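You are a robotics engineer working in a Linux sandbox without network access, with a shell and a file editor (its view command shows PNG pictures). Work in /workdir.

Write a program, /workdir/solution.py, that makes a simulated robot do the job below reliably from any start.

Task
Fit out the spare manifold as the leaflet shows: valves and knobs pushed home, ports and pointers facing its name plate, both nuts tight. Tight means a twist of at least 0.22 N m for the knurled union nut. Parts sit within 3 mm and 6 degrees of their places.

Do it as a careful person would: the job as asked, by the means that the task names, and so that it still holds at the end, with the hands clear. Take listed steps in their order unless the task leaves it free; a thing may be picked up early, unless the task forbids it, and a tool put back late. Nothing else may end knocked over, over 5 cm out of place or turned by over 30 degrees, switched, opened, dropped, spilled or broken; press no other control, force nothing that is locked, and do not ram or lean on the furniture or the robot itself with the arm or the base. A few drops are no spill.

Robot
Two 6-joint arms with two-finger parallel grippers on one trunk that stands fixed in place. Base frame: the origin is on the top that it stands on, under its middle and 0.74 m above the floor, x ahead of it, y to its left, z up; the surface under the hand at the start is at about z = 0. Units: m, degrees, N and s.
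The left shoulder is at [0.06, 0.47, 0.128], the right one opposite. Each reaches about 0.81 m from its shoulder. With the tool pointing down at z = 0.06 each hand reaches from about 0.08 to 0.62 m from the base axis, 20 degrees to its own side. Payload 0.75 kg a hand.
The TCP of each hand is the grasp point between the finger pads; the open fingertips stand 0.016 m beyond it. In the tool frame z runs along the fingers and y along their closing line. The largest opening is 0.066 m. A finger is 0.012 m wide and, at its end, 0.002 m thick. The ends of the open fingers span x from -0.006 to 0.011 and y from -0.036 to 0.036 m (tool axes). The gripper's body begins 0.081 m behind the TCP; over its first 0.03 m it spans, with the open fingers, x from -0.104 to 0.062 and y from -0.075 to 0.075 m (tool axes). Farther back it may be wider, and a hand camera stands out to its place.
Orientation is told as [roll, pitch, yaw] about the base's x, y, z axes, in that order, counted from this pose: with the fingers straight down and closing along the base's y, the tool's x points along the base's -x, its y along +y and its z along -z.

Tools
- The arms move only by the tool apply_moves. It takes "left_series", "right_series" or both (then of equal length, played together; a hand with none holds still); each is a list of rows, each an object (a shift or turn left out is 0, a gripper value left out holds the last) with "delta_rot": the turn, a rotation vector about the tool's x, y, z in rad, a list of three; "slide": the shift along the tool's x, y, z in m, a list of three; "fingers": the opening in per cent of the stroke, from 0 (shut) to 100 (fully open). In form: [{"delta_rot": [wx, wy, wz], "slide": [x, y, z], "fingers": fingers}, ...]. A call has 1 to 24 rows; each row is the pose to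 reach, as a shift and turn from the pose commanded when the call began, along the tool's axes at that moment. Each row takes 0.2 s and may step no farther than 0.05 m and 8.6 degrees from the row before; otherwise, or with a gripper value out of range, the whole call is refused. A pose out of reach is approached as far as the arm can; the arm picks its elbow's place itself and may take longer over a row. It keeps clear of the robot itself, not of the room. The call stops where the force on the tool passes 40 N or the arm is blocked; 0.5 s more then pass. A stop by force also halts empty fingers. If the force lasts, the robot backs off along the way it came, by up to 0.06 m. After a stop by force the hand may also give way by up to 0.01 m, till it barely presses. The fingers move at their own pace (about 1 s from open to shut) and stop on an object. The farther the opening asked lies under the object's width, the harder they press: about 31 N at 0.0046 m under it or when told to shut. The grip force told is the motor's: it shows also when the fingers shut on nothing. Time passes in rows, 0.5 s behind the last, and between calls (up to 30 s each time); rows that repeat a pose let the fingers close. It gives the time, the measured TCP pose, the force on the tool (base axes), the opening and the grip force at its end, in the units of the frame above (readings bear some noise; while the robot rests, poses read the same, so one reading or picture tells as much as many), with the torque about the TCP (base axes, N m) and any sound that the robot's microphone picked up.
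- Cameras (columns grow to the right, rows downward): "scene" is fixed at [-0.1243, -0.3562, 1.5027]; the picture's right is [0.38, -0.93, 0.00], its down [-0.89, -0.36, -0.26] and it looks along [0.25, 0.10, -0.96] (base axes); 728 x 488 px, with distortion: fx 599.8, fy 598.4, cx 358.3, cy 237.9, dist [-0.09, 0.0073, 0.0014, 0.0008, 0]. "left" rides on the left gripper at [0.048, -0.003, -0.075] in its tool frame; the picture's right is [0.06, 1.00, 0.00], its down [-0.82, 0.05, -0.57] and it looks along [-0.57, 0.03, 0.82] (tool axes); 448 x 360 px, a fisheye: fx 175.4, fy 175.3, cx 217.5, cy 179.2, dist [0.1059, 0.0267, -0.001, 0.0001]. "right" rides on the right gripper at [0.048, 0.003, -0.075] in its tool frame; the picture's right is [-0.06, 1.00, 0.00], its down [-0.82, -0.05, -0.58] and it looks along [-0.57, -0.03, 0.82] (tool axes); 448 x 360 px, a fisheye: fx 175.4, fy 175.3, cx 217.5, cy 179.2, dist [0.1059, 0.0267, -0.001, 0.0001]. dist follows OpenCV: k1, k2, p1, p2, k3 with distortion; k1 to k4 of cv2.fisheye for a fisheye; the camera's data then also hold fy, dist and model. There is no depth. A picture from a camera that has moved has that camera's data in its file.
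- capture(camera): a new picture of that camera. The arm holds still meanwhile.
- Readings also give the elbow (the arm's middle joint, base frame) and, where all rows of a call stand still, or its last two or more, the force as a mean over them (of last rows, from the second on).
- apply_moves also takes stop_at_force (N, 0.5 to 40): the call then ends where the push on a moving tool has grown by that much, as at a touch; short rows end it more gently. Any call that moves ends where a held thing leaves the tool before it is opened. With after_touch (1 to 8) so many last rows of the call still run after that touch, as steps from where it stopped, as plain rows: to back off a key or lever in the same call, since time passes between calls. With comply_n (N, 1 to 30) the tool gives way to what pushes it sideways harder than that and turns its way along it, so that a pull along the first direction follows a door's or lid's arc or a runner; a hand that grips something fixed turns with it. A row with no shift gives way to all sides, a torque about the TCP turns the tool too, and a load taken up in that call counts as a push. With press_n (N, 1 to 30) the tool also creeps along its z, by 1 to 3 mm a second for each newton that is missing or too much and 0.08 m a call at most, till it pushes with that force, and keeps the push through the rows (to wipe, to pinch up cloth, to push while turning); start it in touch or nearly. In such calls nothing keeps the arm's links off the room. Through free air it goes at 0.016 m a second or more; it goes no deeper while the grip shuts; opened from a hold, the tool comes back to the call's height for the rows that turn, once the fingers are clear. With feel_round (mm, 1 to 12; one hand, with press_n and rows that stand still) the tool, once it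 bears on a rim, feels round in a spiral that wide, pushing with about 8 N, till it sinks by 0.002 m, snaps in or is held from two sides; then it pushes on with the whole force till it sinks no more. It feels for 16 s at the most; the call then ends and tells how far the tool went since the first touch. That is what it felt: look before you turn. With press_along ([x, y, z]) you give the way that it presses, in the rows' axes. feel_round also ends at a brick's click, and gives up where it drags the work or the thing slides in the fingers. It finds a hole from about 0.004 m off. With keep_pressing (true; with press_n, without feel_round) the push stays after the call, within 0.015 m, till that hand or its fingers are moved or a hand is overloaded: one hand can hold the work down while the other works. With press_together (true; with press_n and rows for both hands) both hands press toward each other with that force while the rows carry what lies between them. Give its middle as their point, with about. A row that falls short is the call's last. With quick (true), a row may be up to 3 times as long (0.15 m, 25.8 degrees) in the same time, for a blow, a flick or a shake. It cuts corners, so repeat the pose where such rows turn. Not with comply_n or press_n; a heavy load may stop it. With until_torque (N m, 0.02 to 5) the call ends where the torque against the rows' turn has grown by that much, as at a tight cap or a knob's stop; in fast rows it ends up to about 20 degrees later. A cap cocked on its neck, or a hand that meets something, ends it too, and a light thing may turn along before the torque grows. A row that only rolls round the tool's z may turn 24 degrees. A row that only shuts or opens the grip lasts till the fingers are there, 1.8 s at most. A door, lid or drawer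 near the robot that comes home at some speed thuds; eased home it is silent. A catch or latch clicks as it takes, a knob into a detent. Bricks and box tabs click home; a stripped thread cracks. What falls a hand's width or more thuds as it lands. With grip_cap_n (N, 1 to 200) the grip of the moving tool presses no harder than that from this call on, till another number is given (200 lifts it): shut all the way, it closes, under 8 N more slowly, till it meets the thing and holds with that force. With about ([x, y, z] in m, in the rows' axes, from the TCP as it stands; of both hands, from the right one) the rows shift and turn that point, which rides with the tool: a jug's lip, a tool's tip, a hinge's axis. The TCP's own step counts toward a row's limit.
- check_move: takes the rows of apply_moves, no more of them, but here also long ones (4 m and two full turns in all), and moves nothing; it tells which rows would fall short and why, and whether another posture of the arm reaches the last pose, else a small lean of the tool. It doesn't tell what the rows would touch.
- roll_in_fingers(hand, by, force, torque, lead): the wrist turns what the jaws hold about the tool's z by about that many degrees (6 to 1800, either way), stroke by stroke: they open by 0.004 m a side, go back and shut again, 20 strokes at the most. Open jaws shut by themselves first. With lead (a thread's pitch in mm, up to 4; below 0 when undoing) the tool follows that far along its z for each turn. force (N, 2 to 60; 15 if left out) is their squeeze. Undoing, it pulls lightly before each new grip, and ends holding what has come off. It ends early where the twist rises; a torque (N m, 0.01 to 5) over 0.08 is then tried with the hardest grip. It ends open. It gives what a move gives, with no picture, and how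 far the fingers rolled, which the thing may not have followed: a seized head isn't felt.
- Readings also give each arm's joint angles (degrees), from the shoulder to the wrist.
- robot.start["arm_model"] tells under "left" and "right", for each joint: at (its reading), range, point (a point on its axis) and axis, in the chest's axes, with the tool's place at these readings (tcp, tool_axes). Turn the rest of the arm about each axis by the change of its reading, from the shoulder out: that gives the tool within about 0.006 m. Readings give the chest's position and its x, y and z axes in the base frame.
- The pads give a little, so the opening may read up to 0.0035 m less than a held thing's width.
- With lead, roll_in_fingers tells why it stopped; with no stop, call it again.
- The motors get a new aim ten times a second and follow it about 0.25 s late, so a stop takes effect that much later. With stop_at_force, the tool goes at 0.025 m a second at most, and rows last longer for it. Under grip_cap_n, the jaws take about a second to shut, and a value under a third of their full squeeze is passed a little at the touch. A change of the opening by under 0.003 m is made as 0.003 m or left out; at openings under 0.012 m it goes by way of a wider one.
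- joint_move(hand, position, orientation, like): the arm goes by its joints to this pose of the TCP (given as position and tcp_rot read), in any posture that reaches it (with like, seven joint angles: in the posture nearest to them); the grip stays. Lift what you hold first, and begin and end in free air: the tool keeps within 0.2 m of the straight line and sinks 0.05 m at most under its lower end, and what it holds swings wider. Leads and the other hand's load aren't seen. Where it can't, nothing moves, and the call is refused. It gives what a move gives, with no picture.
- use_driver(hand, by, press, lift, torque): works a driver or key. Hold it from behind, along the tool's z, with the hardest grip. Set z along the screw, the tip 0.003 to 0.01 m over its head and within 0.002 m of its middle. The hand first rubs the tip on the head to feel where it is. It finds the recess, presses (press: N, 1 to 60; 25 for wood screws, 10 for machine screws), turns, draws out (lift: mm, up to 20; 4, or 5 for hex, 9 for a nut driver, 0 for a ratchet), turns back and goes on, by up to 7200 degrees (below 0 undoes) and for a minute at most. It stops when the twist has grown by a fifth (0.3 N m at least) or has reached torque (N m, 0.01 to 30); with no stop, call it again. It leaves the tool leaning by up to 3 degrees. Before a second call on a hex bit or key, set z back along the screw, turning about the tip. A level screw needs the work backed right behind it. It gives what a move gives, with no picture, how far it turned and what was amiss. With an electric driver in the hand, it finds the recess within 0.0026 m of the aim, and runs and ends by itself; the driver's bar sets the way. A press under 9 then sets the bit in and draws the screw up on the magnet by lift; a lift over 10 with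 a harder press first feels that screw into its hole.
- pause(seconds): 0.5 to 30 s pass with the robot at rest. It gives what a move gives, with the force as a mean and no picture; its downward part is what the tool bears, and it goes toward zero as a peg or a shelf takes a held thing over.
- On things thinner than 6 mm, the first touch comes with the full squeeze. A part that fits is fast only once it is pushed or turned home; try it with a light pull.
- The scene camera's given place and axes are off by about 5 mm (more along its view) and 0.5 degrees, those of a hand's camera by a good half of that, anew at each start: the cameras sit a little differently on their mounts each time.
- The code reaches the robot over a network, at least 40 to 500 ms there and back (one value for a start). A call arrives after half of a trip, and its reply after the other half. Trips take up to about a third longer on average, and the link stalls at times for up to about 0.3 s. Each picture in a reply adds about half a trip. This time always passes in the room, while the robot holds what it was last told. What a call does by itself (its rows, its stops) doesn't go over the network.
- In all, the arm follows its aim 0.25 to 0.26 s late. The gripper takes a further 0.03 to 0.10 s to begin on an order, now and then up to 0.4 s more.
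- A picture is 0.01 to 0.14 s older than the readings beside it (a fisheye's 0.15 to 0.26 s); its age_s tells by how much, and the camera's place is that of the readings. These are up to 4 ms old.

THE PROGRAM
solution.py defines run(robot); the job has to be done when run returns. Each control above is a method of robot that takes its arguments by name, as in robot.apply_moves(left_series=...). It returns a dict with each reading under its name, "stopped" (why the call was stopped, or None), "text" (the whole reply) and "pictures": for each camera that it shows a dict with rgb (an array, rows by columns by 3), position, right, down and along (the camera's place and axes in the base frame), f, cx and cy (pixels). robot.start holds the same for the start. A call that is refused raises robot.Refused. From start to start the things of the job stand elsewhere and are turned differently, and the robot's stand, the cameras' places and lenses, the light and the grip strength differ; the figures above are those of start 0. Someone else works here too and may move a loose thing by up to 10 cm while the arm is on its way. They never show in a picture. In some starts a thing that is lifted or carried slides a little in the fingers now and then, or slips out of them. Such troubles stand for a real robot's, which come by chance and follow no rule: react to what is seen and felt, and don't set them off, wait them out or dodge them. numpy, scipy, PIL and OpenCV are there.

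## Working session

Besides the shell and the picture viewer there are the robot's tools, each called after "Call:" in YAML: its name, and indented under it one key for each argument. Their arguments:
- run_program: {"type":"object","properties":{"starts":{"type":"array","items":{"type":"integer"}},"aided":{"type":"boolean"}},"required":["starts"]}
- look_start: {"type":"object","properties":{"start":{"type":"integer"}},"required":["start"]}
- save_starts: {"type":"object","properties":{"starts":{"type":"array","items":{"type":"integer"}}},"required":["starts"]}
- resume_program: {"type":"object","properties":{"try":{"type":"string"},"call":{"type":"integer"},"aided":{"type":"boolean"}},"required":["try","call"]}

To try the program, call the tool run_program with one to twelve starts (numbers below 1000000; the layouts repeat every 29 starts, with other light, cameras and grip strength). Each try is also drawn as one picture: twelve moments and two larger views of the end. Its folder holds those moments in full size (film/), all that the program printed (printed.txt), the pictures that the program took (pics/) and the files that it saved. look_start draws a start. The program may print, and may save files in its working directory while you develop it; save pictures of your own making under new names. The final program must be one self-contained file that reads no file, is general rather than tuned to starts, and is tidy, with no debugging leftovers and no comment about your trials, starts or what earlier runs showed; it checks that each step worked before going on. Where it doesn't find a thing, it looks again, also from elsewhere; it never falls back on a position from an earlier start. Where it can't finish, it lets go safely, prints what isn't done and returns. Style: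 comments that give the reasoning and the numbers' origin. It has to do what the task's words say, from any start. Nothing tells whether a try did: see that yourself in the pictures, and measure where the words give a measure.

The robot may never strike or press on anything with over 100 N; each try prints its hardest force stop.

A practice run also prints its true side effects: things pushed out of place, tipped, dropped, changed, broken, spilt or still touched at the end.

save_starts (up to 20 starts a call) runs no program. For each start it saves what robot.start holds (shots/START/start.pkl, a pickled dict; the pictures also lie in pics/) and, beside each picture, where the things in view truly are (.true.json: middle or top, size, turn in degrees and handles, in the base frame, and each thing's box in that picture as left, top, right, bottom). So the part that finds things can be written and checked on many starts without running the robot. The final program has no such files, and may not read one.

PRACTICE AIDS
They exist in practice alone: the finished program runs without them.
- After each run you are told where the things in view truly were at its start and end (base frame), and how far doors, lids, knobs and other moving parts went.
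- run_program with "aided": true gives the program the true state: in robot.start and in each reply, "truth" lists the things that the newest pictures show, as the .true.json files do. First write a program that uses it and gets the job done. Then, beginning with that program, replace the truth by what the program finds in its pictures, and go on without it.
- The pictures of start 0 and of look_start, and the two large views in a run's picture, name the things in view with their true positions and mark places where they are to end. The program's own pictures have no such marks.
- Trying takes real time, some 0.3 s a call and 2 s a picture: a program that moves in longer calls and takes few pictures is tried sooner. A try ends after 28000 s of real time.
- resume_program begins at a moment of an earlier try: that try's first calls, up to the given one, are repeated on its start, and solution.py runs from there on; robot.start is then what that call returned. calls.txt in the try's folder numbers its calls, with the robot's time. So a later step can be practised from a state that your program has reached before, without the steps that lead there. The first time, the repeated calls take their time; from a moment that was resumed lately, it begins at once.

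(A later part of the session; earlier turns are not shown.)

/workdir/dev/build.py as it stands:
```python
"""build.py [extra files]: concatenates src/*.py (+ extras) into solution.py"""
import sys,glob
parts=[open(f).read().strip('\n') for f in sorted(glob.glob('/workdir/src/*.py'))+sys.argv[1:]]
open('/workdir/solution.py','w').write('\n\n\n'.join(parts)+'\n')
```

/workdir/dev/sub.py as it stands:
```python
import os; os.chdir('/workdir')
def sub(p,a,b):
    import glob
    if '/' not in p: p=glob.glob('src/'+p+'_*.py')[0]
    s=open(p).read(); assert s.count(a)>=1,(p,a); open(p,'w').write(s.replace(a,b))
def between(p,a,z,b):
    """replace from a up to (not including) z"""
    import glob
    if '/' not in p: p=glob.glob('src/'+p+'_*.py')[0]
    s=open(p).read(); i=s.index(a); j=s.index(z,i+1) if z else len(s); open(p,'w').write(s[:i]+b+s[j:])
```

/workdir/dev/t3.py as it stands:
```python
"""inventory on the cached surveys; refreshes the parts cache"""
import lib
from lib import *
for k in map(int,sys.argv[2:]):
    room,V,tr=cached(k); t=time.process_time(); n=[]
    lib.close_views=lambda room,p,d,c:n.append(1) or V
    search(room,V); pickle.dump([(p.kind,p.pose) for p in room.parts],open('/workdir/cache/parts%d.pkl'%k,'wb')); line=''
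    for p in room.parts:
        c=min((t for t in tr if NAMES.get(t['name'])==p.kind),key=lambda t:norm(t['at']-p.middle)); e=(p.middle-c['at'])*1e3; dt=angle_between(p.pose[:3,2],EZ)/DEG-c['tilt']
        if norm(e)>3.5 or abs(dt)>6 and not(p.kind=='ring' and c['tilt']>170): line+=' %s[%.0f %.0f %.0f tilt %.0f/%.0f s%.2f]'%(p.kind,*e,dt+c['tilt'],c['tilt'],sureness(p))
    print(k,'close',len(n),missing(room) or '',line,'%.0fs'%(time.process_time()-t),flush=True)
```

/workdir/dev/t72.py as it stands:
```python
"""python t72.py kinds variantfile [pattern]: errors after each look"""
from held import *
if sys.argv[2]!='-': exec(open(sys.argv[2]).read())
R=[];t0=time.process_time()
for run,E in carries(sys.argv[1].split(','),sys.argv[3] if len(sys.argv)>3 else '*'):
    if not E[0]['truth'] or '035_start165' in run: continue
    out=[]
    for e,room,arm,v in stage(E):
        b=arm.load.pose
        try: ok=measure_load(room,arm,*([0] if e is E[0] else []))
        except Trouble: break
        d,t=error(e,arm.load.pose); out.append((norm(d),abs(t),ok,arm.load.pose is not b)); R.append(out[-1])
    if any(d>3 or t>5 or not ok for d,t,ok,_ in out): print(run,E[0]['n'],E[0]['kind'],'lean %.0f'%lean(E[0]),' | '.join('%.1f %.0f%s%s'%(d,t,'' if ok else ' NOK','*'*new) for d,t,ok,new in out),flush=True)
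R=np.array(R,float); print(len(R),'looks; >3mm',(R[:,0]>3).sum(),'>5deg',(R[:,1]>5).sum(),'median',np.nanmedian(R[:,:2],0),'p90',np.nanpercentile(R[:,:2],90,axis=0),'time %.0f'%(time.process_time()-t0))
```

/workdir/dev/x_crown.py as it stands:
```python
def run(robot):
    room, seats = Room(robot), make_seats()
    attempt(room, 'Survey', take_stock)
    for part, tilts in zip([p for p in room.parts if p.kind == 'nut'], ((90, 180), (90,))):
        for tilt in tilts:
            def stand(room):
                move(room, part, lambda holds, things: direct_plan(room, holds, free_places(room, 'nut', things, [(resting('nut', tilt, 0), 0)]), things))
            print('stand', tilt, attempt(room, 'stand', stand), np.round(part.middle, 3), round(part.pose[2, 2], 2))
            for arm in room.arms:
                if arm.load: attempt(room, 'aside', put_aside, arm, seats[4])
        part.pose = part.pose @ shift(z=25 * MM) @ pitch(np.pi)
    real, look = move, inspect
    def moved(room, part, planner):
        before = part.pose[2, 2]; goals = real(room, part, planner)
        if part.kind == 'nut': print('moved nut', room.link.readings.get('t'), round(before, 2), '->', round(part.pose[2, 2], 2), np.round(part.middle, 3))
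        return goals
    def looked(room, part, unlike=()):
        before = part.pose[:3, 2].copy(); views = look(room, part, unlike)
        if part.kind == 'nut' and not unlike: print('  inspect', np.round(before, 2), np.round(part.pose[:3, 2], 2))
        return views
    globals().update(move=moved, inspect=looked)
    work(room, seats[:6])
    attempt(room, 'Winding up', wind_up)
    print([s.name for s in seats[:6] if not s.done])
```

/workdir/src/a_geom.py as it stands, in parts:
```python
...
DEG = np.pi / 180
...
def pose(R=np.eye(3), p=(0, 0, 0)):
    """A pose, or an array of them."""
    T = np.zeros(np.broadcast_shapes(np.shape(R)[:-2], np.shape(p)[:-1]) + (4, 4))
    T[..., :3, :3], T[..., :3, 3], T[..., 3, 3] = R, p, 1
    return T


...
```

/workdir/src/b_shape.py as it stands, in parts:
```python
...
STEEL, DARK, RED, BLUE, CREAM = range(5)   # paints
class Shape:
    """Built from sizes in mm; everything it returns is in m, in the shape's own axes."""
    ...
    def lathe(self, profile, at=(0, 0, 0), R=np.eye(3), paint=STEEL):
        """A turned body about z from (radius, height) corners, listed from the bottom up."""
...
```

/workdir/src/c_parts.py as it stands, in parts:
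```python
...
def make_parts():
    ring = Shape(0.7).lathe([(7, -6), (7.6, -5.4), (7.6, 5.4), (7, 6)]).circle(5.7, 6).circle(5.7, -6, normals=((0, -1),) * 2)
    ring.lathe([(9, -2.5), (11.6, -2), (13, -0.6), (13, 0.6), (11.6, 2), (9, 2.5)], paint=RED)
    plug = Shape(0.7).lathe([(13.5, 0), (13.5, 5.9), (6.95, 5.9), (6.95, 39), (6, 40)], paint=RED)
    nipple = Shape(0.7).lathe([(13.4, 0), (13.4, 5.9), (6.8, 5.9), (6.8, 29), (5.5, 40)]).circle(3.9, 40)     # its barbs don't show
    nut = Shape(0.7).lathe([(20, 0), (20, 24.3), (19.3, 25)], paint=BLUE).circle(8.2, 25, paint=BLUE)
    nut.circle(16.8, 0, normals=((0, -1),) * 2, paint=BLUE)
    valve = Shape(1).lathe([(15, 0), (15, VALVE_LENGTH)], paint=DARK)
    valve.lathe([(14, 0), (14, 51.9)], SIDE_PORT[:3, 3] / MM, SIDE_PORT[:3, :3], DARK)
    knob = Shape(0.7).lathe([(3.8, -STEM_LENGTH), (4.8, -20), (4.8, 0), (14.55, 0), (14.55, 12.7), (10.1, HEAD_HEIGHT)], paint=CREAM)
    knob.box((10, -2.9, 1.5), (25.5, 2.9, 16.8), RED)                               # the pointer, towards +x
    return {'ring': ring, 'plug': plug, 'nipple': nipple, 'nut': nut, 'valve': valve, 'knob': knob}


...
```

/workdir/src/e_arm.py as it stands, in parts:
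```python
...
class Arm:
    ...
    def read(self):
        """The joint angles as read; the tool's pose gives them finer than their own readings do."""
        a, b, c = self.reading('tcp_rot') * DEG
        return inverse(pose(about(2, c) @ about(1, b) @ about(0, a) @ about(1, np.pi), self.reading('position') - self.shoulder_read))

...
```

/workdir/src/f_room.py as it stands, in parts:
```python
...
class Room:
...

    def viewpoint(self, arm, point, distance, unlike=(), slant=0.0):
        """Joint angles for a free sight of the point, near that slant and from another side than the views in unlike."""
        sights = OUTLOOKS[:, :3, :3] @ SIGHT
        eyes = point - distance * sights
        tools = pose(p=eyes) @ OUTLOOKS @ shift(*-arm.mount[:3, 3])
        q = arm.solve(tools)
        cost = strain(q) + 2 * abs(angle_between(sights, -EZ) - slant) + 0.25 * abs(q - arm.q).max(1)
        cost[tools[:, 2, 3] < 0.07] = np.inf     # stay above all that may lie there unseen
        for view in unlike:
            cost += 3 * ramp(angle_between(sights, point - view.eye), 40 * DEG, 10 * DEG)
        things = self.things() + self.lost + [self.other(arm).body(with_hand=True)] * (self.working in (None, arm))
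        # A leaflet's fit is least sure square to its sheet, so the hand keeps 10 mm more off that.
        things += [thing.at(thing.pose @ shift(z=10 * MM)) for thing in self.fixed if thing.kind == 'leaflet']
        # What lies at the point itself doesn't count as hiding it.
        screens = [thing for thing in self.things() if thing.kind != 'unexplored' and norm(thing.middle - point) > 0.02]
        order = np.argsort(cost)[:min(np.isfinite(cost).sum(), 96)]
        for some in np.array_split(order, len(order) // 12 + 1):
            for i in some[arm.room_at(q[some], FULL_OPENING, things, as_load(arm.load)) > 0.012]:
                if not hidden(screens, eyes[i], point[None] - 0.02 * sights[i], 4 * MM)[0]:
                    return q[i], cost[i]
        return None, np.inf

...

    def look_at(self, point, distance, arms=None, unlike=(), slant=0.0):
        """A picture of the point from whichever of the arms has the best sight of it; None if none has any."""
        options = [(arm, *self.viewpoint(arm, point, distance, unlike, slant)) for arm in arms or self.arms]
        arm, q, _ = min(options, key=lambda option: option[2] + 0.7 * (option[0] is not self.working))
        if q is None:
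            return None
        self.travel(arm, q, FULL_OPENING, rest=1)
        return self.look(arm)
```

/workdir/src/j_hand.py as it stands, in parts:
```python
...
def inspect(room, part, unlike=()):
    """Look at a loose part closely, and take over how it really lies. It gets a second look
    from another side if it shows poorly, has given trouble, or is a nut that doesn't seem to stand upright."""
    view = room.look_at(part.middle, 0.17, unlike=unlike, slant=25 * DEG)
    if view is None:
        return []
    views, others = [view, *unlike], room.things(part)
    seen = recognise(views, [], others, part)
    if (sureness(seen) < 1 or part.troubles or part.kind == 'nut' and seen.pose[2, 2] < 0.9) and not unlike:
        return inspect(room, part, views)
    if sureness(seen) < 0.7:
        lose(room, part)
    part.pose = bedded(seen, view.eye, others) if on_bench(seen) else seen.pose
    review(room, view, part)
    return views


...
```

```bash
cd /workdir; export OMP_NUM_THREADS=1; cd dev; python t72.py nut - | tail -8; cat > /tmp/e.py <<'E'
from sub import *
sub('c', "nut = Shape(0.7).lathe([(20, 0), (20, 24.3), (19.3, 25)], paint=BLUE)", "nut = Shape(0.7).lathe([(19.3, 0), (20, 0.7), (20, 24.3), (19.3, 25)], paint=BLUE)")
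sub('f', '''    def viewpoint(self, arm, point, distance, unlike=(), slant=0.0):
        """Joint angles for a free sight of the point, near that slant and from another side than the views in unlike."""''',
'''    def viewpoint(self, arm, point, distance, unlike, slant, along):
        """Joint angles for a free sight of the point: near that slant, leaning towards either
        way of the direction along, and from another side than the views in unlike."""''')
sub('f', "+ 0.25 * abs(q - arm.q).max(1)\n", "+ 0.25 * abs(q - arm.q).max(1) - 3 * abs(sights @ along)\n")
sub('f', "def look_at(self, point, distance, arms=None, unlike=(), slant=0.0):", "def look_at(self, point, distance, arms=None, unlike=(), slant=0.0, along=(0, 0, 0)):")
sub('f', "self.viewpoint(arm, point, distance, unlike, slant))", "self.viewpoint(arm, point, distance, unlike, slant, along))")
sub('j', "    view = room.look_at(part.middle, 0.17, unlike=unlike, slant=25 * DEG)\n",
"""    ends = part.pose[:3, 2] * (1, 1, 0) * (part.kind == 'nut')         # a lying nut has to show them
    view = room.look_at(part.middle, 0.17, unlike=unlike, slant=25 * DEG, along=ends)
""")
E
python -c "import sys; sys.path.insert(0,'.'); exec(open('/tmp/e.py').read())"; python t72.py nut - | tail -8; grep -n "viewpoint(" ../src/*.py
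```

```text
035_start168 221 nut lean 15 3.5 2* | 2.3 3 | 3.1 2
413 looks; >3mm 2 >5deg 0 median [0.88 0.47] p90 [1.66 0.91] time 43
035_start168 221 nut lean 15 3.5 2* | 2.3 3 | 3.1 2
413 looks; >3mm 2 >5deg 0 median [0.95 0.36] p90 [1.8  0.77] time 39
../src/f_room.py:94:    def viewpoint(self, arm, point, distance, unlike, slant, along):
../src/f_room.py:135:        options = [(arm, *self.viewpoint(arm, point, distance, unlike, slant, along)) for arm in arms or self.arms]
```

```bash
cd /workdir; export OMP_NUM_THREADS=1; cat dev/both.sh; sh dev/both.sh t3.py 2>&1 | tail -40 | cut -c1-220
```

```text
#!/bin/bash
# both.sh script: runs it on the even and odd layouts in parallel
export OMP_NUM_THREADS=1; cd /workdir/dev
python $1 /tmp/p1 $(seq 0 2 28) > /tmp/o1 2>&1 &  python $1 /tmp/p2 $(seq 1 2 27) > /tmp/o2 2>&1; wait; sort -n /tmp/o1 /tmp/o2
python - <<'E'
from lib import *
if os.path.exists('/tmp/p1'):
    a=[pickle.load(open(f,'rb')) for f in ('/tmp/p1','/tmp/p2')]; ims=a[0][0]+a[1][0]; names=a[0][1]+a[1][1]
    if ims: tile(ims[:48],8,(190,190),names=names)
    os.remove('/tmp/p1')
E
0 close 0   nut[1 1 -1 tilt 4/11 s1.48] 11s
1 close 0   11s
2 close 0   11s
3 close 0   11s
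4 close 0   nut[-1 1 -5 tilt 5/15 s1.10] 11s
5 close 0   nut[2 -0 -3 tilt 2/12 s1.44] 11s
6 close 0   11s
7 close 0   10s
8 close 0   16s
9 close 0   nut[1 1 -1 tilt 5/12 s1.43] knob[0 -2 3 tilt 90/90 s1.26] nipple[0 -2 4 tilt 11/16 s1.02] 13s
10 close 0   nut[0 -2 -3 tilt 4/16 s1.10] 11s
11 close 0   11s
12 close 0   ring[0 0 0 tilt 1/8 s1.61] 11s
13 close 1   17s
14 close 0   11s
15 close 0   14s
16 close 2   36s
17 close 0   11s
18 close 0   10s
19 close 1   knob[1 -3 -1 tilt 90/90 s1.25] ring[-0 1 -2 tilt 10/0 s1.07] 16s
20 close 0   10s
21 close 0   10s
22 close 0   15s
23 close 0   12s
24 close 0   11s
25 close 0   10s
26 close 0   11s
27 close 1   nut[-1 1 -3 tilt 1/0 s1.13] 31s
28 close 0   11s
```

```bash
cd /workdir; sed -i "s/^        for tilt in tilts:/        for tilt in tilts:\n            if part not in room.parts: break/" dev/x_crown.py; python dev/build.py dev/x_crown.py; python -c "import ast;ast.parse(open('solution.py').read())"
```

```text
(no output)
```

Call:
run_program:
  starts: [421,422,423,424,427]

```text
start 421: the program ran to its end; ended at 897 s after 442 calls; force stops 0; side effects: none; picture: runs/048_start421/film.png
truly, at the start (base frame, m): centring ring middle [0.165, -0.094, 0.006], turned 167.0 degrees; hose nipple middle [0.496, 0.25, 0.01], turned -95.0 degrees; centring ring middle [0.379, 0.009, 0.006], turned 165.0 degrees; blanking plug middle [0.105, 0.234, 0.02], turned -88.0 degrees; manifold y valve middle [0.359, -0.088, 0.016], turned -3.0 degrees; cream stem knob middle [0.16, 0.086, 0.012], turned -52.0 degrees; manifold y valve middle [0.426, -0.143, 0.015], turned 138.0 degrees; cream stem knob middle [0.552, 0.229, 0.012], turned 99.0 degrees; manifold y valve middle [0.043, -0.329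, 0.015], turned -100.0 degrees; cream stem knob middle [0.584, 0.292, 0.012], turned 87.0 degrees; manifold y valve middle [0.415, -0.463, 0.015], turned 32.0 degrees; cream stem knob middle [0.23, 0.092, 0.018], turned 115.0 degrees; knurled union nut middle [0.453, 0.172, 0.013], turned -92.0 degrees; knurled union nut middle [0.258, 0.202, 0.017], turned -53.0 degrees; fittings board middle [0.335, 0.27, 0.015], turned -90.0 degrees; new cartridge middle [0.275, 0.4, 0.028], turned -90.0 degrees
truly, at the end (base frame, m): hose nipple middle [0.28, 0.142, 0.114], turned -167.0 degrees; blanking plug middle [0.281, -0.182, 0.114], turned 167.0 degrees; manifold y valve middle [0.359, -0.088, 0.016], turned -3.0 degrees; cream stem knob middle [0.16, 0.086, 0.012], turned -52.0 degrees; manifold y valve middle [0.426, -0.143, 0.015], turned 138.0 degrees; cream stem knob middle [0.552, 0.229, 0.012], turned 99.0 degrees; manifold y valve middle [0.043, -0.329, 0.015], turned -100.0 degrees; cream stem knob middle [0.584, 0.292, 0.012], turned 87.0 degrees; manifold y valve middle [0.415, -0.463, 0.015], turned 32.0 degrees; cream stem knob middle [0.23, 0.092, 0.018], turned 115.0 degrees; knurled union nut middle [0.28, -0.182, 0.092], turned 156.0 degrees; knurled union nut middle [0.28, 0.142, 0.092], turned -130.0 degrees; black thumb nut middle [0.285, 0.506, 0.124], turned -90.0 degrees; red clamp bar middle [0.285, 0.55, 0.109], turned -90.0 degrees; black thumb nut middle [0.285, 0.594, 0.124], turned -90.0 degrees; clear trap hood middle [0.285, 0.55, 0.068], turned -90.0 degrees
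stand 90 True [-0.134  0.31   0.021] 0.0
stand 180 True [-0.118  0.32   0.013] -1.0
stand 90 True [ 0.177 -0.055  0.02 ] 0.0
left centring ring: a nut was not where it had been seen
  inspect [-0. -0.  1.] [-0.01  0.01 -1.  ]
moved nut 478.1 1.0 -> 0.0 [0.168 0.415 0.02 ]
  inspect [0.54 0.84 0.  ] [ 0.54  0.84 -0.  ]
moved nut 525.0 0.0 -> 1.0 [0.    0.162 0.098]
  inspect [-0.19  0.98 -0.01] [-0.19  0.98 -0.03]
moved nut 728.4 -0.01 -> 1.0 [-0.    -0.162  0.101]
[]

start 422: the program ran to its end; ended at 968 s after 425 calls; force stops 0; side effects: none; picture: runs/048_start422/film.png
truly, at the start (base frame, m): centring ring middle [0.48, 0.04, 0.006], turned -114.0 degrees; hose nipple middle [0.476, 0.368, 0.02], turned -130.0 degrees; centring ring middle [0.393, 0.362, 0.006], turned 85.0 degrees; blanking plug middle [0.158, 0.197, 0.02], turned -105.0 degrees; manifold y valve middle [0.087, -0.286, 0.015], turned 161.0 degrees; cream stem knob middle [0.183, 0.033, 0.012], turned 105.0 degrees; manifold y valve middle [0.417, -0.144, 0.015], turned -4.0 degrees; cream stem knob middle [0.489, 0.143, 0.012], turned -48.0 degrees; manifold y valve middle [0.312, -0.473, 0.015], turned 105.0 degrees; cream stem knob middle [0.598, 0.253, 0.012], turned 24.0 degrees; manifold y valve middle [0.199, -0.125, 0.015], turned -65.0 degrees; cream stem knob middle [0.44, -0.047, 0.013], turned 119.0 degrees; knurled union nut middle [0.403, 0.151, 0.013], turned 132.0 degrees; knurled union nut middle [0.362, -0.011, 0.013], turned 146.0 degrees; fittings board middle [0.335, 0.27, 0.015], turned -90.0 degrees; new cartridge middle [0.275, 0.4, 0.028], turned -90.0 degrees
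truly, at the end (base frame, m): hose nipple middle [0.28, 0.142, 0.114], turned -103.0 degrees; blanking plug middle [0.28, -0.182, 0.114], turned 149.0 degrees; manifold y valve middle [0.087, -0.286, 0.015], turned 161.0 degrees; cream stem knob middle [0.183, 0.033, 0.012], turned 105.0 degrees; manifold y valve middle [0.417, -0.144, 0.015], turned -4.0 degrees; cream stem knob middle [0.489, 0.143, 0.012], turned -48.0 degrees; manifold y valve middle [0.312, -0.473, 0.015], turned 105.0 degrees; cream stem knob middle [0.598, 0.253, 0.012], turned 24.0 degrees; manifold y valve middle [0.199, -0.125, 0.015], turned -65.0 degrees; cream stem knob middle [0.44, -0.047, 0.013], turned 119.0 degrees; knurled union nut middle [0.28, -0.182, 0.092], turned -92.0 degrees; knurled union nut middle [0.28, 0.142, 0.092], turned 95.0 degrees; black thumb nut middle [0.285, 0.506, 0.124], turned -90.0 degrees; red clamp bar middle [0.285, 0.55, 0.109], turned -90.0 degrees; black thumb nut middle [0.285, 0.594, 0.124], turned -90.0 degrees; clear trap hood middle [0.285, 0.55, 0.068], turned -90.0 degrees
stand 90 True [-0.146  0.087  0.02 ] 0.0
stand 180 True [-0.169  0.321  0.013] -1.0
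stand: the nut sits in the fingers so that it cannot be set down there
stand 90 False [0.002 0.    0.012] -0.9
  inspect [ 0. -0.  1.] [-0. -0. -1.]
moved nut 524.9 1.0 -> 0.0 [0.183 0.066 0.021]
  inspect [-0.03 -1.    0.  ] [-0.03 -1.   -0.  ]
moved nut 580.1 0.0 -> 1.0 [0.    0.162 0.099]
  inspect [-0.  0. -1.] [0. 0. 1.]
moved nut 799.0 -1.0 -> 1.0 [-0.    -0.162  0.099]
[]

start 423: the program ran to its end; ended at 972 s after 424 calls; force stops 0; side effects: none; picture: runs/048_start423/film.png
truly, at the start (base frame, m): centring ring middle [0.446, -0.075, 0.006], turned -15.0 degrees; hose nipple middle [0.161, 0.076, 0.02], turned 40.0 degrees; centring ring middle [0.184, -0.095, 0.006], turned 122.0 degrees; blanking plug middle [0.155, 0.177, 0.02], turned -50.0 degrees; manifold y valve middle [0.359, -0.124, 0.016], turned -8.0 degrees; cream stem knob middle [0.361, 0.059, 0.013], turned -2.0 degrees; manifold y valve middle [0.422, -0.211, 0.015], turned 118.0 degrees; cream stem knob middle [0.406, 0.098, 0.012], turned 172.0 degrees; manifold y valve middle [0.276, -0.292, 0.016], turned 104.0 degrees; cream stem knob middle [0.374, 0.332, 0.012], turned 80.0 degrees; manifold y valve middle [0.426, -0.342, 0.02], turned -14.0 degrees; cream stem knob middle [0.482, 0.065, 0.012], turned -105.0 degrees; knurled union nut middle [0.117, -0.064, 0.013], turned -66.0 degrees; knurled union nut middle [0.148, 0.295, 0.013], turned 149.0 degrees; fittings board middle [0.335, 0.22, 0.015], turned -90.0 degrees; new cartridge middle [0.275, 0.35, 0.028], turned -90.0 degrees
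truly, at the end (base frame, m): hose nipple middle [0.28, 0.092, 0.114], turned 34.0 degrees; blanking plug middle [0.28, -0.232, 0.114], turned -82.0 degrees; manifold y valve middle [0.359, -0.124, 0.016], turned -8.0 degrees; cream stem knob middle [0.17, 0.228, 0.012], turned -89.0 degrees; manifold y valve middle [0.422, -0.211, 0.015], turned 118.0 degrees; cream stem knob middle [0.406, 0.098, 0.012], turned 172.0 degrees; manifold y valve middle [0.276, -0.292, 0.016], turned 104.0 degrees; cream stem knob middle [0.374, 0.332, 0.012], turned 80.0 degrees; manifold y valve middle [0.426, -0.342, 0.02], turned -14.0 degrees; cream stem knob middle [0.482, 0.065, 0.012], turned -105.0 degrees; knurled union nut middle [0.28, -0.232, 0.092], turned -131.0 degrees; knurled union nut middle [0.28, 0.092, 0.092], turned -9.0 degrees; black thumb nut middle [0.285, 0.456, 0.124], turned -90.0 degrees; black thumb nut middle [0.285, 0.544, 0.124], turned -90.0 degrees; red clamp bar middle [0.285, 0.5, 0.109], turned -90.0 degrees; clear trap hood middle [0.285, 0.5, 0.068], turned -90.0 degrees
stand 90 True [-0.187  0.36   0.021] 0.0
stand: a nut was not where it had been seen
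stand 180 False [-0.187  0.36   0.021] 0.0
stand 90 True [-0.17  -0.111  0.021] 0.0
  inspect [-0.95 -0.32 -0.01] [-0.95 -0.32 -0.01]
moved nut 567.2 -0.01 -> 1.0 [-0.     0.162  0.1  ]
  inspect [-0.43 -0.9   0.  ] [ 0.43  0.9  -0.01]
moved nut 789.4 0.0 -> 1.0 [ 0.    -0.162  0.099]
[]

start 424: the program ran to its end; ended at 879 s after 463 calls; force stops 0; side effects: none; picture: runs/048_start424/film.png
truly, at the start (base frame, m): centring ring middle [0.387, 0.035, 0.006], turned 176.0 degrees; hose nipple middle [0.348, 0.343, 0.023], turned 79.0 degrees; centring ring middle [0.091, 0.307, 0.006], turned -94.0 degrees; blanking plug middle [0.465, -0.015, 0.02], turned 29.0 degrees; manifold y valve middle [0.152, -0.326, 0.018], turned -137.0 degrees; cream stem knob middle [0.447, 0.07, 0.012], turned -96.0 degrees; manifold y valve middle [0.458, -0.443, 0.015], turned -113.0 degrees; cream stem knob middle [0.154, 0.017, 0.012], turned -18.0 degrees; manifold y valve middle [0.378, -0.05, 0.015], turned 144.0 degrees; cream stem knob middle [0.383, 0.094, 0.013], turned -87.0 degrees; manifold y valve middle [0.388, -0.175, 0.015], turned 15.0 degrees; cream stem knob middle [0.545, 0.167, 0.013], turned 3.0 degrees; knurled union nut middle [0.593, 0.27, 0.013], turned 120.0 degrees; knurled union nut middle [0.164, 0.126, 0.013], turned 164.0 degrees; fittings board middle [0.335, 0.27, 0.015], turned -90.0 degrees; valve board middle [0.283, -0.328, 0.011], turned -88.0 degrees
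truly, at the end (base frame, m): hose nipple middle [0.28, 0.143, 0.114], turned -45.0 degrees; blanking plug middle [0.28, -0.181, 0.114], turned 13.0 degrees; manifold y valve middle [0.152, -0.326, 0.018], turned -137.0 degrees; cream stem knob middle [0.447, 0.07, 0.012], turned -96.0 degrees; manifold y valve middle [0.458, -0.443, 0.015], turned -113.0 degrees; cream stem knob middle [0.154, 0.017, 0.012], turned -18.0 degrees; manifold y valve middle [0.378, -0.05, 0.015], turned 144.0 degrees; cream stem knob middle [0.383, 0.094, 0.013], turned -87.0 degrees; manifold y valve middle [0.388, -0.175, 0.015], turned 15.0 degrees; cream stem knob middle [0.545, 0.167, 0.013], turned 3.0 degrees; knurled union nut middle [0.28, -0.182, 0.092], turned 28.0 degrees; knurled union nut middle [0.28, 0.142, 0.092], turned 94.0 degrees; black thumb nut middle [0.285, 0.506, 0.124], turned -90.0 degrees; red clamp bar middle [0.285, 0.55, 0.109], turned -90.0 degrees; black thumb nut middle [0.285, 0.594, 0.124], turned -90.0 degrees; clear trap hood middle [0.285, 0.55, 0.068], turned -90.0 degrees
stand 90 True [0.145 0.151 0.02 ] 0.0
stand 180 True [-0.143  0.234  0.013] -1.0
stand 90 True [-0.131  0.318  0.021] 0.0
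  inspect [0. 0. 1.] [-0.01  0.01 -1.  ]
left union nut: a nut slipped out of the fingers
  inspect [-0.19  0.98 -0.  ] [ 0.2  -0.98 -0.04]
moved nut 465.2 -0.0 -> 1.0 [0.    0.162 0.098]
right union nut: a nut was not where it had been seen
  inspect [-0.    0.01 -1.  ] [-0.01 -0.   -1.  ]
moved nut 672.5 -1.0 -> 0.0 [0.161 0.415 0.021]
  inspect [0.26 0.96 0.  ] [0.26 0.97 0.  ]
moved nut 713.4 0.0 -> 1.0 [-0.    -0.162  0.099]
[]

start 427: the program ran to its end; ended at 1002 s after 425 calls; force stops 0; side effects: none; picture: runs/048_start427/film.png
truly, at the start (base frame, m): centring ring middle [0.165, 0.363, 0.006], turned 3.0 degrees; hose nipple middle [0.049, 0.144, 0.02], turned 42.0 degrees; centring ring middle [0.557, 0.245, 0.006], turned 128.0 degrees; blanking plug middle [0.357, 0.178, 0.02], turned 74.0 degrees; manifold y valve middle [0.41, -0.356, 0.021], turned -105.0 degrees; cream stem knob middle [0.412, 0.173, 0.012], turned 177.0 degrees; manifold y valve middle [0.201, -0.078, 0.016], turned -174.0 degrees; cream stem knob middle [0.368, -0.015, 0.012], turned -126.0 degrees; manifold y valve middle [0.163, -0.288, 0.015], turned 85.0 degrees; cream stem knob middle [0.446, 0.059, 0.012], turned -92.0 degrees; manifold y valve middle [0.378, -0.137, 0.015], turned -152.0 degrees; cream stem knob middle [0.135, 0.186, 0.012], turned -1.0 degrees; knurled union nut middle [0.363, 0.103, 0.013], turned -91.0 degrees; knurled union nut middle [0.147, 0.045, 0.013], turned -88.0 degrees; black thumb nut middle [0.285, 0.506, 0.124], turned -90.0 degrees; new cartridge middle [0.275, 0.4, 0.028], turned -90.0 degrees
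truly, at the end (base frame, m): hose nipple middle [0.281, 0.143, 0.114], turned -4.0 degrees; blanking plug middle [0.28, -0.182, 0.114], turned 162.0 degrees; manifold y valve middle [0.41, -0.356, 0.021], turned -105.0 degrees; cream stem knob middle [0.412, 0.173, 0.012], turned 177.0 degrees; manifold y valve middle [0.201, -0.078, 0.016], turned -174.0 degrees; cream stem knob middle [0.368, -0.015, 0.012], turned -126.0 degrees; manifold y valve middle [0.163, -0.288, 0.015], turned 85.0 degrees; cream stem knob middle [0.446, 0.059, 0.012], turned -92.0 degrees; manifold y valve middle [0.378, -0.137, 0.015], turned -152.0 degrees; cream stem knob middle [0.135, 0.186, 0.012], turned -1.0 degrees; knurled union nut middle [0.28, 0.142, 0.092], turned -141.0 degrees; knurled union nut middle [0.28, -0.182, 0.092], turned -42.0 degrees; black thumb nut middle [0.285, 0.506, 0.124], turned -90.0 degrees; red clamp bar middle [0.285, 0.55, 0.109], turned -90.0 degrees; black thumb nut middle [0.285, 0.594, 0.124], turned -90.0 degrees; clear trap hood middle [0.285, 0.55, 0.068], turned -90.0 degrees
stand 90 True [0.082 0.411 0.02 ] 0.0
stand 180 True [-0.185  0.302  0.013] -1.0
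stand: the nut sits in the fingers so that it cannot be set down there
stand 90 False [0.003 0.    0.011] -0.94
  inspect [0. 0. 1.] [-0.  0. -1.]
moved nut 529.9 1.0 -> 0.0 [-0.149  0.018  0.02 ]
  inspect [-0.21 -0.98  0.  ] [-0.28 -0.96  0.  ]
moved nut 596.5 0.0 -> 1.0 [0.    0.162 0.102]
  inspect [ 0.  0. -1.] [0.01 0.   1.  ]
moved nut 818.4 -1.0 -> 1.0 [ 0.    -0.162  0.099]
[]
```

```bash
cd /workdir; python dev/build.py; python -c "import ast;ast.parse(open('solution.py').read())"; awk 'length>150' solution.py | wc -l; grep -n "print(\|open(\|pickle\|truth" solution.py; cp solution.py old/final_v4.py; rm -rf old/src_v4; cp -r src old/src_v4; md5sum solution.py; diff old/final_v3.py solution.py
```

```text
0
2331:        print(f'{name}: {trouble}')
2369:    print(f'Not done: {", ".join(left)}' if left else 'The manifold is fitted out.')
e533f8d8c248f4a80e2a66d30da43464  solution.py
413,414c413,414
<     nut = Shape(0.7).lathe([(20, 0), (20, 24.3), (19.3, 25)], paint=BLUE).circle(8.2, 25, paint=BLUE)
<     nut.circle(14.5, 0, normals=((0, -1),) * 2, paint=BLUE)
---
>     nut = Shape(0.7).lathe([(19.3, 0), (20, 0.7), (20, 24.3), (19.3, 25)], paint=BLUE).circle(8.2, 25, paint=BLUE)
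>     nut.circle(16.8, 0, normals=((0, -1),) * 2, paint=BLUE)
999,1000c999,1001
<         """Turn all joints evenly to the angles q, at 0.2 m/s at most."""
<         return self.follow(between(self.q, q, 0.04, 7.5 * DEG)[1:], **options)
---
>         """Turn all joints evenly to the angles q, at 0.2 m/s at most. The arrival is eased, so that a touch there is a soft one."""
>         way = between(self.q, q, 0.04, 7.5 * DEG)
>         return self.follow([*way[1:-1], *(way[-1] + left * (way[-2] - way[-1]) for left in (0.5, 0.2, 0))], **options)
1122,1123c1123,1125
<     def viewpoint(self, arm, point, distance, unlike=(), slant=0.0):
<         """Joint angles for a free sight of the point, near that slant and from another side than the views in unlike."""
---
>     def viewpoint(self, arm, point, distance, unlike, slant, along):
>         """Joint angles for a free sight of the point: near that slant, leaning towards either
>         way of the direction along, and from another side than the views in unlike."""
1128c1130
<         cost = strain(q) + 2 * abs(angle_between(sights, -EZ) - slant) + 0.25 * abs(q - arm.q).max(1)
---
>         cost = strain(q) + 2 * abs(angle_between(sights, -EZ) - slant) + 0.25 * abs(q - arm.q).max(1) - 3 * abs(sights @ along)
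1132a1135,1136
>         # A leaflet's fit is least sure square to its sheet, so the hand keeps 10 mm more off that.
>         things += [thing.at(thing.pose @ shift(z=10 * MM)) for thing in self.fixed if thing.kind == 'leaflet']
1158c1162
<     def look_at(self, point, distance, arms=None, unlike=(), slant=0.0):
---
>     def look_at(self, point, distance, arms=None, unlike=(), slant=0.0, along=(0, 0, 0)):
1160c1164
<         options = [(arm, *self.viewpoint(arm, point, distance, unlike, slant)) for arm in arms or self.arms]
---
>         options = [(arm, *self.viewpoint(arm, point, distance, unlike, slant, along)) for arm in arms or self.arms]
1804c1808,1809
<     view = room.look_at(part.middle, 0.17, unlike=unlike, slant=25 * DEG)
---
>     ends = part.pose[:3, 2] * (1, 1, 0) * (part.kind == 'nut')         # a lying nut has to show them
>     view = room.look_at(part.middle, 0.17, unlike=unlike, slant=25 * DEG, along=ends)
```

Call:
run_program:
  starts: [428,429,430,431,432,433,434]

```text
start 428: the program ran to its end; ended at 1441 s after 859 calls; force stops 0; side effects: none; picture: runs/049_start428/film.png
truly, at the start (base frame, m): centring ring middle [0.076, 0.243, 0.006], turned 81.0 degrees; hose nipple middle [0.378, 0.064, 0.02], turned 16.0 degrees; centring ring middle [0.333, -0.004, 0.007], turned -84.0 degrees; blanking plug middle [0.187, -0.06, 0.02], turned 86.0 degrees; manifold y valve middle [0.319, -0.2, 0.045], turned -159.0 degrees; cream stem knob middle [0.154, 0.131, 0.012], turned -147.0 degrees; manifold y valve middle [0.334, -0.568, 0.015], turned -12.0 degrees; cream stem knob middle [0.289, 0.104, 0.012], turned 1.0 degrees; manifold y valve middle [0.396, -0.363, 0.021], turned 167.0 degrees; cream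 stem knob middle [0.349, 0.328, 0.012], turned 62.0 degrees; manifold y valve middle [0.192, -0.193, 0.015], turned -98.0 degrees; cream stem knob middle [0.36, -0.079, 0.012], turned 151.0 degrees; knurled union nut middle [0.149, 0.055, 0.013], turned 31.0 degrees; knurled union nut middle [0.469, -0.022, 0.013], turned -31.0 degrees; fittings board middle [0.335, 0.17, 0.015], turned -90.0 degrees; new cartridge middle [0.275, 0.3, 0.028], turned -90.0 degrees
truly, at the end (base frame, m): hose nipple middle [0.28, 0.043, 0.114], turned -61.0 degrees; blanking plug middle [0.28, -0.282, 0.114], turned 99.0 degrees; manifold y valve middle [0.261, -0.025, 0.105], turned -90.0 degrees; cream stem knob middle [0.274, -0.216, 0.143], turned -90.0 degrees; manifold y valve middle [0.261, -0.152, 0.105], turned -90.0 degrees; cream stem knob middle [0.274, -0.025, 0.143], turned -87.0 degrees; manifold y valve middle [0.261, -0.216, 0.105], turned -90.0 degrees; cream stem knob middle [0.274, -0.088, 0.143], turned -90.0 degrees; manifold y valve middle [0.261, -0.088, 0.105], turned -91.0 degrees; cream stem knob middle [0.274, -0.152, 0.143], turned -90.0 degrees; knurled union nut middle [0.28, 0.042, 0.092], turned 2.0 degrees; knurled union nut middle [0.28, -0.282, 0.092], turned -45.0 degrees; black thumb nut middle [0.285, 0.494, 0.124], turned -90.0 degrees; black thumb nut middle [0.285, 0.406, 0.124], turned -90.0 degrees; red clamp bar middle [0.285, 0.45, 0.109], turned -90.0 degrees; clear trap hood middle [0.285, 0.45, 0.068], turned -90.0 degrees
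The manifold is fitted out.

start 429: the program ran to its end; ended at 1534 s after 831 calls; force stops 0; side effects: none; picture: runs/049_start429/film.png
truly, at the start (base frame, m): centring ring middle [0.091, 0.165, 0.006], turned -157.0 degrees; hose nipple middle [0.609, 0.183, 0.02], turned -131.0 degrees; centring ring middle [0.123, 0.068, 0.006], turned 53.0 degrees; blanking plug middle [0.478, 0.083, 0.02], turned -28.0 degrees; manifold y valve middle [0.412, -0.253, 0.015], turned -92.0 degrees; cream stem knob middle [0.202, 0.153, 0.02], turned -146.0 degrees; manifold y valve middle [0.255, -0.492, 0.02], turned -13.0 degrees; cream stem knob middle [0.505, 0.226, 0.012], turned -156.0 degrees; manifold y valve middle [0.425, -0.13, 0.015], turned -27.0 degrees; cream stem knob middle [0.415, -0.022, 0.012], turned -177.0 degrees; manifold y valve middle [0.31, -0.354, 0.02], turned 148.0 degrees; cream stem knob middle [0.367, 0.093, 0.012], turned -36.0 degrees; knurled union nut middle [0.147, 0.347, 0.013], turned -174.0 degrees; knurled union nut middle [0.416, 0.051, 0.013], turned 9.0 degrees; fittings board middle [0.333, 0.226, 0.015], turned -90.0 degrees; new cartridge middle [0.275, 0.35, 0.028], turned -90.0 degrees
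truly, at the end (base frame, m): hose nipple middle [0.281, 0.093, 0.114], turned -157.0 degrees; blanking plug middle [0.28, -0.232, 0.114], turned -134.0 degrees; manifold y valve middle [0.261, -0.038, 0.105], turned -90.0 degrees; cream stem knob middle [0.274, -0.102, 0.143], turned -90.0 degrees; manifold y valve middle [0.261, -0.166, 0.105], turned -91.0 degrees; cream stem knob middle [0.274, 0.027, 0.143], turned -90.0 degrees; manifold y valve middle [0.261, 0.027, 0.105], turned -91.0 degrees; cream stem knob middle [0.274, -0.038, 0.143], turned -90.0 degrees; manifold y valve middle [0.261, -0.102, 0.105], turned -91.0 degrees; cream stem knob middle [0.274, -0.166, 0.143], turned -90.0 degrees; knurled union nut middle [0.28, 0.092, 0.092], turned 172.0 degrees; knurled union nut middle [0.28, -0.232, 0.092], turned -19.0 degrees; black thumb nut middle [0.285, 0.456, 0.124], turned -90.0 degrees; black thumb nut middle [0.285, 0.544, 0.124], turned -90.0 degrees; red clamp bar middle [0.285, 0.5, 0.109], turned -90.0 degrees; clear trap hood middle [0.285, 0.5, 0.068], turned -90.0 degrees
valve 1: a valve was not where it had been seen
The manifold is fitted out.

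start 430: the program ran to its end; ended at 1627 s after 902 calls; force stops 0; side effects: none; picture: runs/049_start430/film.png
truly, at the start (base frame, m): centring ring middle [0.422, 0.161, 0.006], turned 158.0 degrees; hose nipple middle [0.199, 0.114, 0.02], turned -75.0 degrees; centring ring middle [0.146, 0.227, 0.006], turned 42.0 degrees; blanking plug middle [0.551, 0.262, 0.02], turned 178.0 degrees; manifold y valve middle [0.397, -0.237, 0.019], turned 92.0 degrees; cream stem knob middle [0.361, 0.009, 0.012], turned -15.0 degrees; manifold y valve middle [0.455, -0.333, 0.018], turned -14.0 degrees; cream stem knob middle [0.364, 0.104, 0.012], turned 147.0 degrees; manifold y valve middle [0.355, -0.46, 0.015], turned 90.0 degrees; cream stem knob middle [0.484, 0.323, 0.012], turned 69.0 degrees; manifold y valve middle [0.4, -0.075, 0.015], turned -178.0 degrees; cream stem knob middle [0.439, 0.017, 0.012], turned -92.0 degrees; knurled union nut middle [0.082, 0.17, 0.013], turned -109.0 degrees; knurled union nut middle [0.231, 0.189, 0.016], turned 172.0 degrees; fittings board middle [0.335, 0.27, 0.015], turned -90.0 degrees; new cartridge middle [0.275, 0.4, 0.028], turned -90.0 degrees
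truly, at the end (base frame, m): hose nipple middle [0.28, 0.143, 0.114], turned 2.0 degrees; blanking plug middle [0.28, -0.182, 0.114], turned 56.0 degrees; manifold y valve middle [0.261, 0.076, 0.105], turned -91.0 degrees; cream stem knob middle [0.274, -0.115, 0.143], turned -91.0 degrees; manifold y valve middle [0.261, -0.115, 0.105], turned -90.0 degrees; cream stem knob middle [0.274, 0.012, 0.143], turned -91.0 degrees; manifold y valve middle [0.261, -0.052, 0.105], turned -90.0 degrees; cream stem knob middle [0.274, 0.076, 0.143], turned -90.0 degrees; manifold y valve middle [0.261, 0.012, 0.105], turned -89.0 degrees; cream stem knob middle [0.274, -0.052, 0.143], turned -90.0 degrees; knurled union nut middle [0.28, -0.182, 0.092], turned 12.0 degrees; knurled union nut middle [0.28, 0.142, 0.092], turned -38.0 degrees; black thumb nut middle [0.285, 0.506, 0.124], turned -90.0 degrees; red clamp bar middle [0.285, 0.55, 0.109], turned -90.0 degrees; black thumb nut middle [0.285, 0.594, 0.124], turned -90.0 degrees; clear trap hood middle [0.285, 0.55, 0.068], turned -90.0 degrees
right centring ring: the ring sits in the fingers so that it cannot be set down there
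hose nipple: a nipple was not where it had been seen
knob 3: the knob 3 did not go home
The manifold is fitted out.

start 431: the program ran to its end; ended at 1482 s after 819 calls; force stops 0; side effects: none; picture: runs/049_start431/film.png
truly, at the start (base frame, m): centring ring middle [0.223, -0.022, 0.012], turned -157.0 degrees; hose nipple middle [0.378, -0.26, 0.02], turned -35.0 degrees; centring ring middle [0.382, -0.2, 0.006], turned 18.0 degrees; blanking plug middle [0.161, -0.316, 0.02], turned -90.0 degrees; manifold y valve middle [0.081, -0.665, 0.015], turned 128.0 degrees; cream stem knob middle [0.3, -0.097, 0.012], turned 12.0 degrees; manifold y valve middle [0.426, -0.57, 0.018], turned 115.0 degrees; cream stem knob middle [0.189, -0.23, 0.012], turned -15.0 degrees; manifold y valve middle [0.43, -0.443, 0.015], turned -92.0 degrees; cream stem knob middle [0.411, 0.112, 0.012], turned -25.0 degrees; manifold y valve middle [0.498, -0.752, 0.019], turned -84.0 degrees; cream stem knob middle [0.437, -0.171, 0.013], turned 123.0 degrees; knurled union nut middle [0.143, 0.051, 0.013], turned -24.0 degrees; knurled union nut middle [0.061, -0.103, 0.013], turned 86.0 degrees; black thumb nut middle [0.285, 0.294, 0.124], turned -90.0 degrees; red clamp bar middle [0.285, 0.25, 0.109], turned -90.0 degrees
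truly, at the end (base frame, m): hose nipple middle [0.28, -0.159, 0.114], turned -5.0 degrees; blanking plug middle [0.28, -0.481, 0.114], turned -75.0 degrees; manifold y valve middle [0.261, -0.352, 0.105], turned -89.0 degrees; cream stem knob middle [0.274, -0.416, 0.143], turned -90.0 degrees; manifold y valve middle [0.261, -0.288, 0.105], turned -90.0 degrees; cream stem knob middle [0.274, -0.288, 0.143], turned -90.0 degrees; manifold y valve middle [0.261, -0.415, 0.105], turned -92.0 degrees; cream stem knob middle [0.274, -0.224, 0.143], turned -89.0 degrees; manifold y valve middle [0.261, -0.224, 0.105], turned -89.0 degrees; cream stem knob middle [0.274, -0.352, 0.143], turned -89.0 degrees; knurled union nut middle [0.28, -0.482, 0.092], turned 24.0 degrees; knurled union nut middle [0.28, -0.158, 0.092], turned 119.0 degrees; black thumb nut middle [0.285, 0.294, 0.124], turned -90.0 degrees; red clamp bar middle [0.285, 0.25, 0.109], turned -90.0 degrees; clear trap hood middle [0.285, 0.25, 0.068], turned -90.0 degrees; black thumb nut middle [0.285, 0.206, 0.124], turned -90.0 degrees
left union nut: the fingers did not close on the nut as planned
right union nut: a nut was not where it had been seen
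The manifold is fitted out.

start 432: the program ran to its end; ended at 1617 s after 843 calls; force stops 0; side effects: none; picture: runs/049_start432/film.png
truly, at the start (base frame, m): centring ring middle [0.297, 0.305, 0.012], turned 149.0 degrees; hose nipple middle [0.52, 0.283, 0.02], turned 88.0 degrees; centring ring middle [0.389, 0.373, 0.006], turned 46.0 degrees; blanking plug middle [0.189, 0.148, 0.02], turned -168.0 degrees; manifold y valve middle [0.568, -0.326, 0.017], turned 1.0 degrees; cream stem knob middle [0.17, 0.097, 0.012], turned 128.0 degrees; manifold y valve middle [0.415, -0.182, 0.015], turned 168.0 degrees; cream stem knob middle [0.411, 0.073, 0.012], turned 111.0 degrees; manifold y valve middle [0.425, -0.047, 0.015], turned -163.0 degrees; cream stem knob middle [0.269, 0.244, 0.018], turned -108.0 degrees; manifold y valve middle [0.509, -0.409, 0.021], turned -148.0 degrees; cream stem knob middle [0.35, 0.063, 0.012], turned -25.0 degrees; knurled union nut middle [0.427, 0.162, 0.013], turned 126.0 degrees; knurled union nut middle [0.331, -0.072, 0.017], turned 162.0 degrees; fittings board middle [0.335, 0.27, 0.015], turned -90.0 degrees; new cartridge middle [0.275, 0.4, 0.028], turned -90.0 degrees
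truly, at the end (base frame, m): hose nipple middle [0.28, 0.142, 0.114], turned -171.0 degrees; blanking plug middle [0.28, -0.182, 0.114], turned 176.0 degrees; manifold y valve middle [0.261, -0.116, 0.105], turned -90.0 degrees; cream stem knob middle [0.274, -0.053, 0.143], turned -89.0 degrees; manifold y valve middle [0.261, -0.052, 0.105], turned -91.0 degrees; cream stem knob middle [0.273, 0.012, 0.143], turned -89.0 degrees; manifold y valve middle [0.261, 0.012, 0.105], turned -91.0 degrees; cream stem knob middle [0.274, 0.076, 0.143], turned -90.0 degrees; manifold y valve middle [0.261, 0.076, 0.105], turned -90.0 degrees; cream stem knob middle [0.274, -0.116, 0.143], turned -91.0 degrees; knurled union nut middle [0.28, 0.142, 0.092], turned 172.0 degrees; knurled union nut middle [0.28, -0.182, 0.092], turned 133.0 degrees; black thumb nut middle [0.285, 0.506, 0.124], turned -90.0 degrees; red clamp bar middle [0.285, 0.55, 0.109], turned -90.0 degrees; black thumb nut middle [0.285, 0.594, 0.124], turned -90.0 degrees; clear trap hood middle [0.285, 0.55, 0.068], turned -90.0 degrees
right centring ring: the ring sits in the fingers so that it cannot be set down there
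The manifold is fitted out.

start 433: the program ran to its end; ended at 1605 s after 882 calls; force stops 0; side effects: none; picture: runs/049_start433/film.png
truly, at the start (base frame, m): centring ring middle [0.366, 0.044, 0.006], turned -47.0 degrees; hose nipple middle [0.371, -0.029, 0.02], turned -22.0 degrees; centring ring middle [0.174, 0.31, 0.006], turned -62.0 degrees; blanking plug middle [0.24, -0.1, 0.026], turned 51.0 degrees; manifold y valve middle [0.162, -0.106, 0.015], turned -10.0 degrees; cream stem knob middle [0.099, 0.091, 0.012], turned -158.0 degrees; manifold y valve middle [0.251, -0.399, 0.021], turned 116.0 degrees; cream stem knob middle [0.557, 0.281, 0.012], turned 175.0 degrees; manifold y valve middle [0.425, -0.137, 0.015], turned 128.0 degrees; cream stem knob middle [0.113, 0.166, 0.012], turned -70.0 degrees; manifold y valve middle [0.395, -0.433, 0.018], turned -51.0 degrees; cream stem knob middle [0.468, -0.013, 0.013], turned 95.0 degrees; knurled union nut middle [0.382, 0.42, 0.013], turned 93.0 degrees; knurled union nut middle [0.129, -0.016, 0.013], turned -168.0 degrees; fittings board middle [0.335, 0.27, 0.015], turned -90.0 degrees; leaflet middle [0.619, -0.02, 0.133], turned -90.0 degrees
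truly, at the end (base frame, m): hose nipple middle [0.279, 0.142, 0.114], turned -25.0 degrees; blanking plug middle [0.28, -0.181, 0.114], turned 51.0 degrees; manifold y valve middle [0.261, 0.076, 0.105], turned -91.0 degrees; cream stem knob middle [0.274, 0.011, 0.143], turned -89.0 degrees; manifold y valve middle [0.261, -0.116, 0.105], turned -89.0 degrees; cream stem knob middle [0.274, -0.116, 0.143], turned -91.0 degrees; manifold y valve middle [0.261, 0.012, 0.105], turned -91.0 degrees; cream stem knob middle [0.273, 0.076, 0.143], turned -91.0 degrees; manifold y valve middle [0.261, -0.051, 0.105], turned -93.0 degrees; cream stem knob middle [0.274, -0.052, 0.143], turned -90.0 degrees; knurled union nut middle [0.28, 0.142, 0.092], turned 108.0 degrees; knurled union nut middle [0.28, -0.182, 0.092], turned -45.0 degrees; black thumb nut middle [0.285, 0.506, 0.124], turned -90.0 degrees; red clamp bar middle [0.285, 0.55, 0.109], turned -90.0 degrees; black thumb nut middle [0.285, 0.594, 0.124], turned -90.0 degrees; clear trap hood middle [0.285, 0.55, 0.068], turned -90.0 degrees
knob 2: the knob 2 did not go home
The manifold is fitted out.

start 434: the program ran to its end; ended at 1475 s after 843 calls; force stops 0; side effects: none; picture: runs/049_start434/film.png
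truly, at the start (base frame, m): centring ring middle [0.237, 0.107, 0.012], turned -122.0 degrees; hose nipple middle [0.103, 0.276, 0.02], turned 151.0 degrees; centring ring middle [0.407, -0.038, 0.006], turned -5.0 degrees; blanking plug middle [0.383, 0.382, 0.02], turned 168.0 degrees; manifold y valve middle [0.163, -0.046, 0.015], turned -49.0 degrees; cream stem knob middle [0.464, 0.029, 0.012], turned 7.0 degrees; manifold y valve middle [0.418, -0.373, 0.021], turned 111.0 degrees; cream stem knob middle [0.411, 0.178, 0.02], turned -45.0 degrees; manifold y valve middle [0.496, -0.427, 0.018], turned -25.0 degrees; cream stem knob middle [0.312, 0.197, 0.015], turned -117.0 degrees; manifold y valve middle [0.126, -0.218, 0.015], turned 176.0 degrees; cream stem knob middle [0.362, 0.028, 0.013], turned 96.0 degrees; knurled union nut middle [0.44, 0.116, 0.013], turned -125.0 degrees; knurled union nut middle [0.293, 0.292, 0.019], turned 171.0 degrees; fittings board middle [0.335, 0.27, 0.015], turned -90.0 degrees; black thumb nut middle [0.285, 0.506, 0.124], turned -90.0 degrees
truly, at the end (base frame, m): hose nipple middle [0.28, 0.142, 0.114], turned -89.0 degrees; blanking plug middle [0.28, -0.182, 0.114], turned -9.0 degrees; manifold y valve middle [0.261, 0.076, 0.105], turned -90.0 degrees; cream stem knob middle [0.274, 0.012, 0.143], turned -88.0 degrees; manifold y valve middle [0.261, -0.053, 0.105], turned -89.0 degrees; cream stem knob middle [0.274, -0.116, 0.143], turned -90.0 degrees; manifold y valve middle [0.261, 0.013, 0.105], turned -92.0 degrees; cream stem knob middle [0.274, 0.076, 0.143], turned -90.0 degrees; manifold y valve middle [0.261, -0.116, 0.105], turned -89.0 degrees; cream stem knob middle [0.273, -0.052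, 0.143], turned -90.0 degrees; knurled union nut middle [0.28, -0.182, 0.092], turned 103.0 degrees; knurled union nut middle [0.28, 0.142, 0.092], turned 21.0 degrees; black thumb nut middle [0.285, 0.506, 0.124], turned -90.0 degrees; red clamp bar middle [0.285, 0.55, 0.109], turned -90.0 degrees; black thumb nut middle [0.285, 0.594, 0.124], turned -90.0 degrees; clear trap hood middle [0.285, 0.55, 0.068], turned -90.0 degrees
knob 2: the knob 2 did not go home
knob 3: the knob 3 did not go home
knob 4: the knob 4 did not go home
The manifold is fitted out.
```

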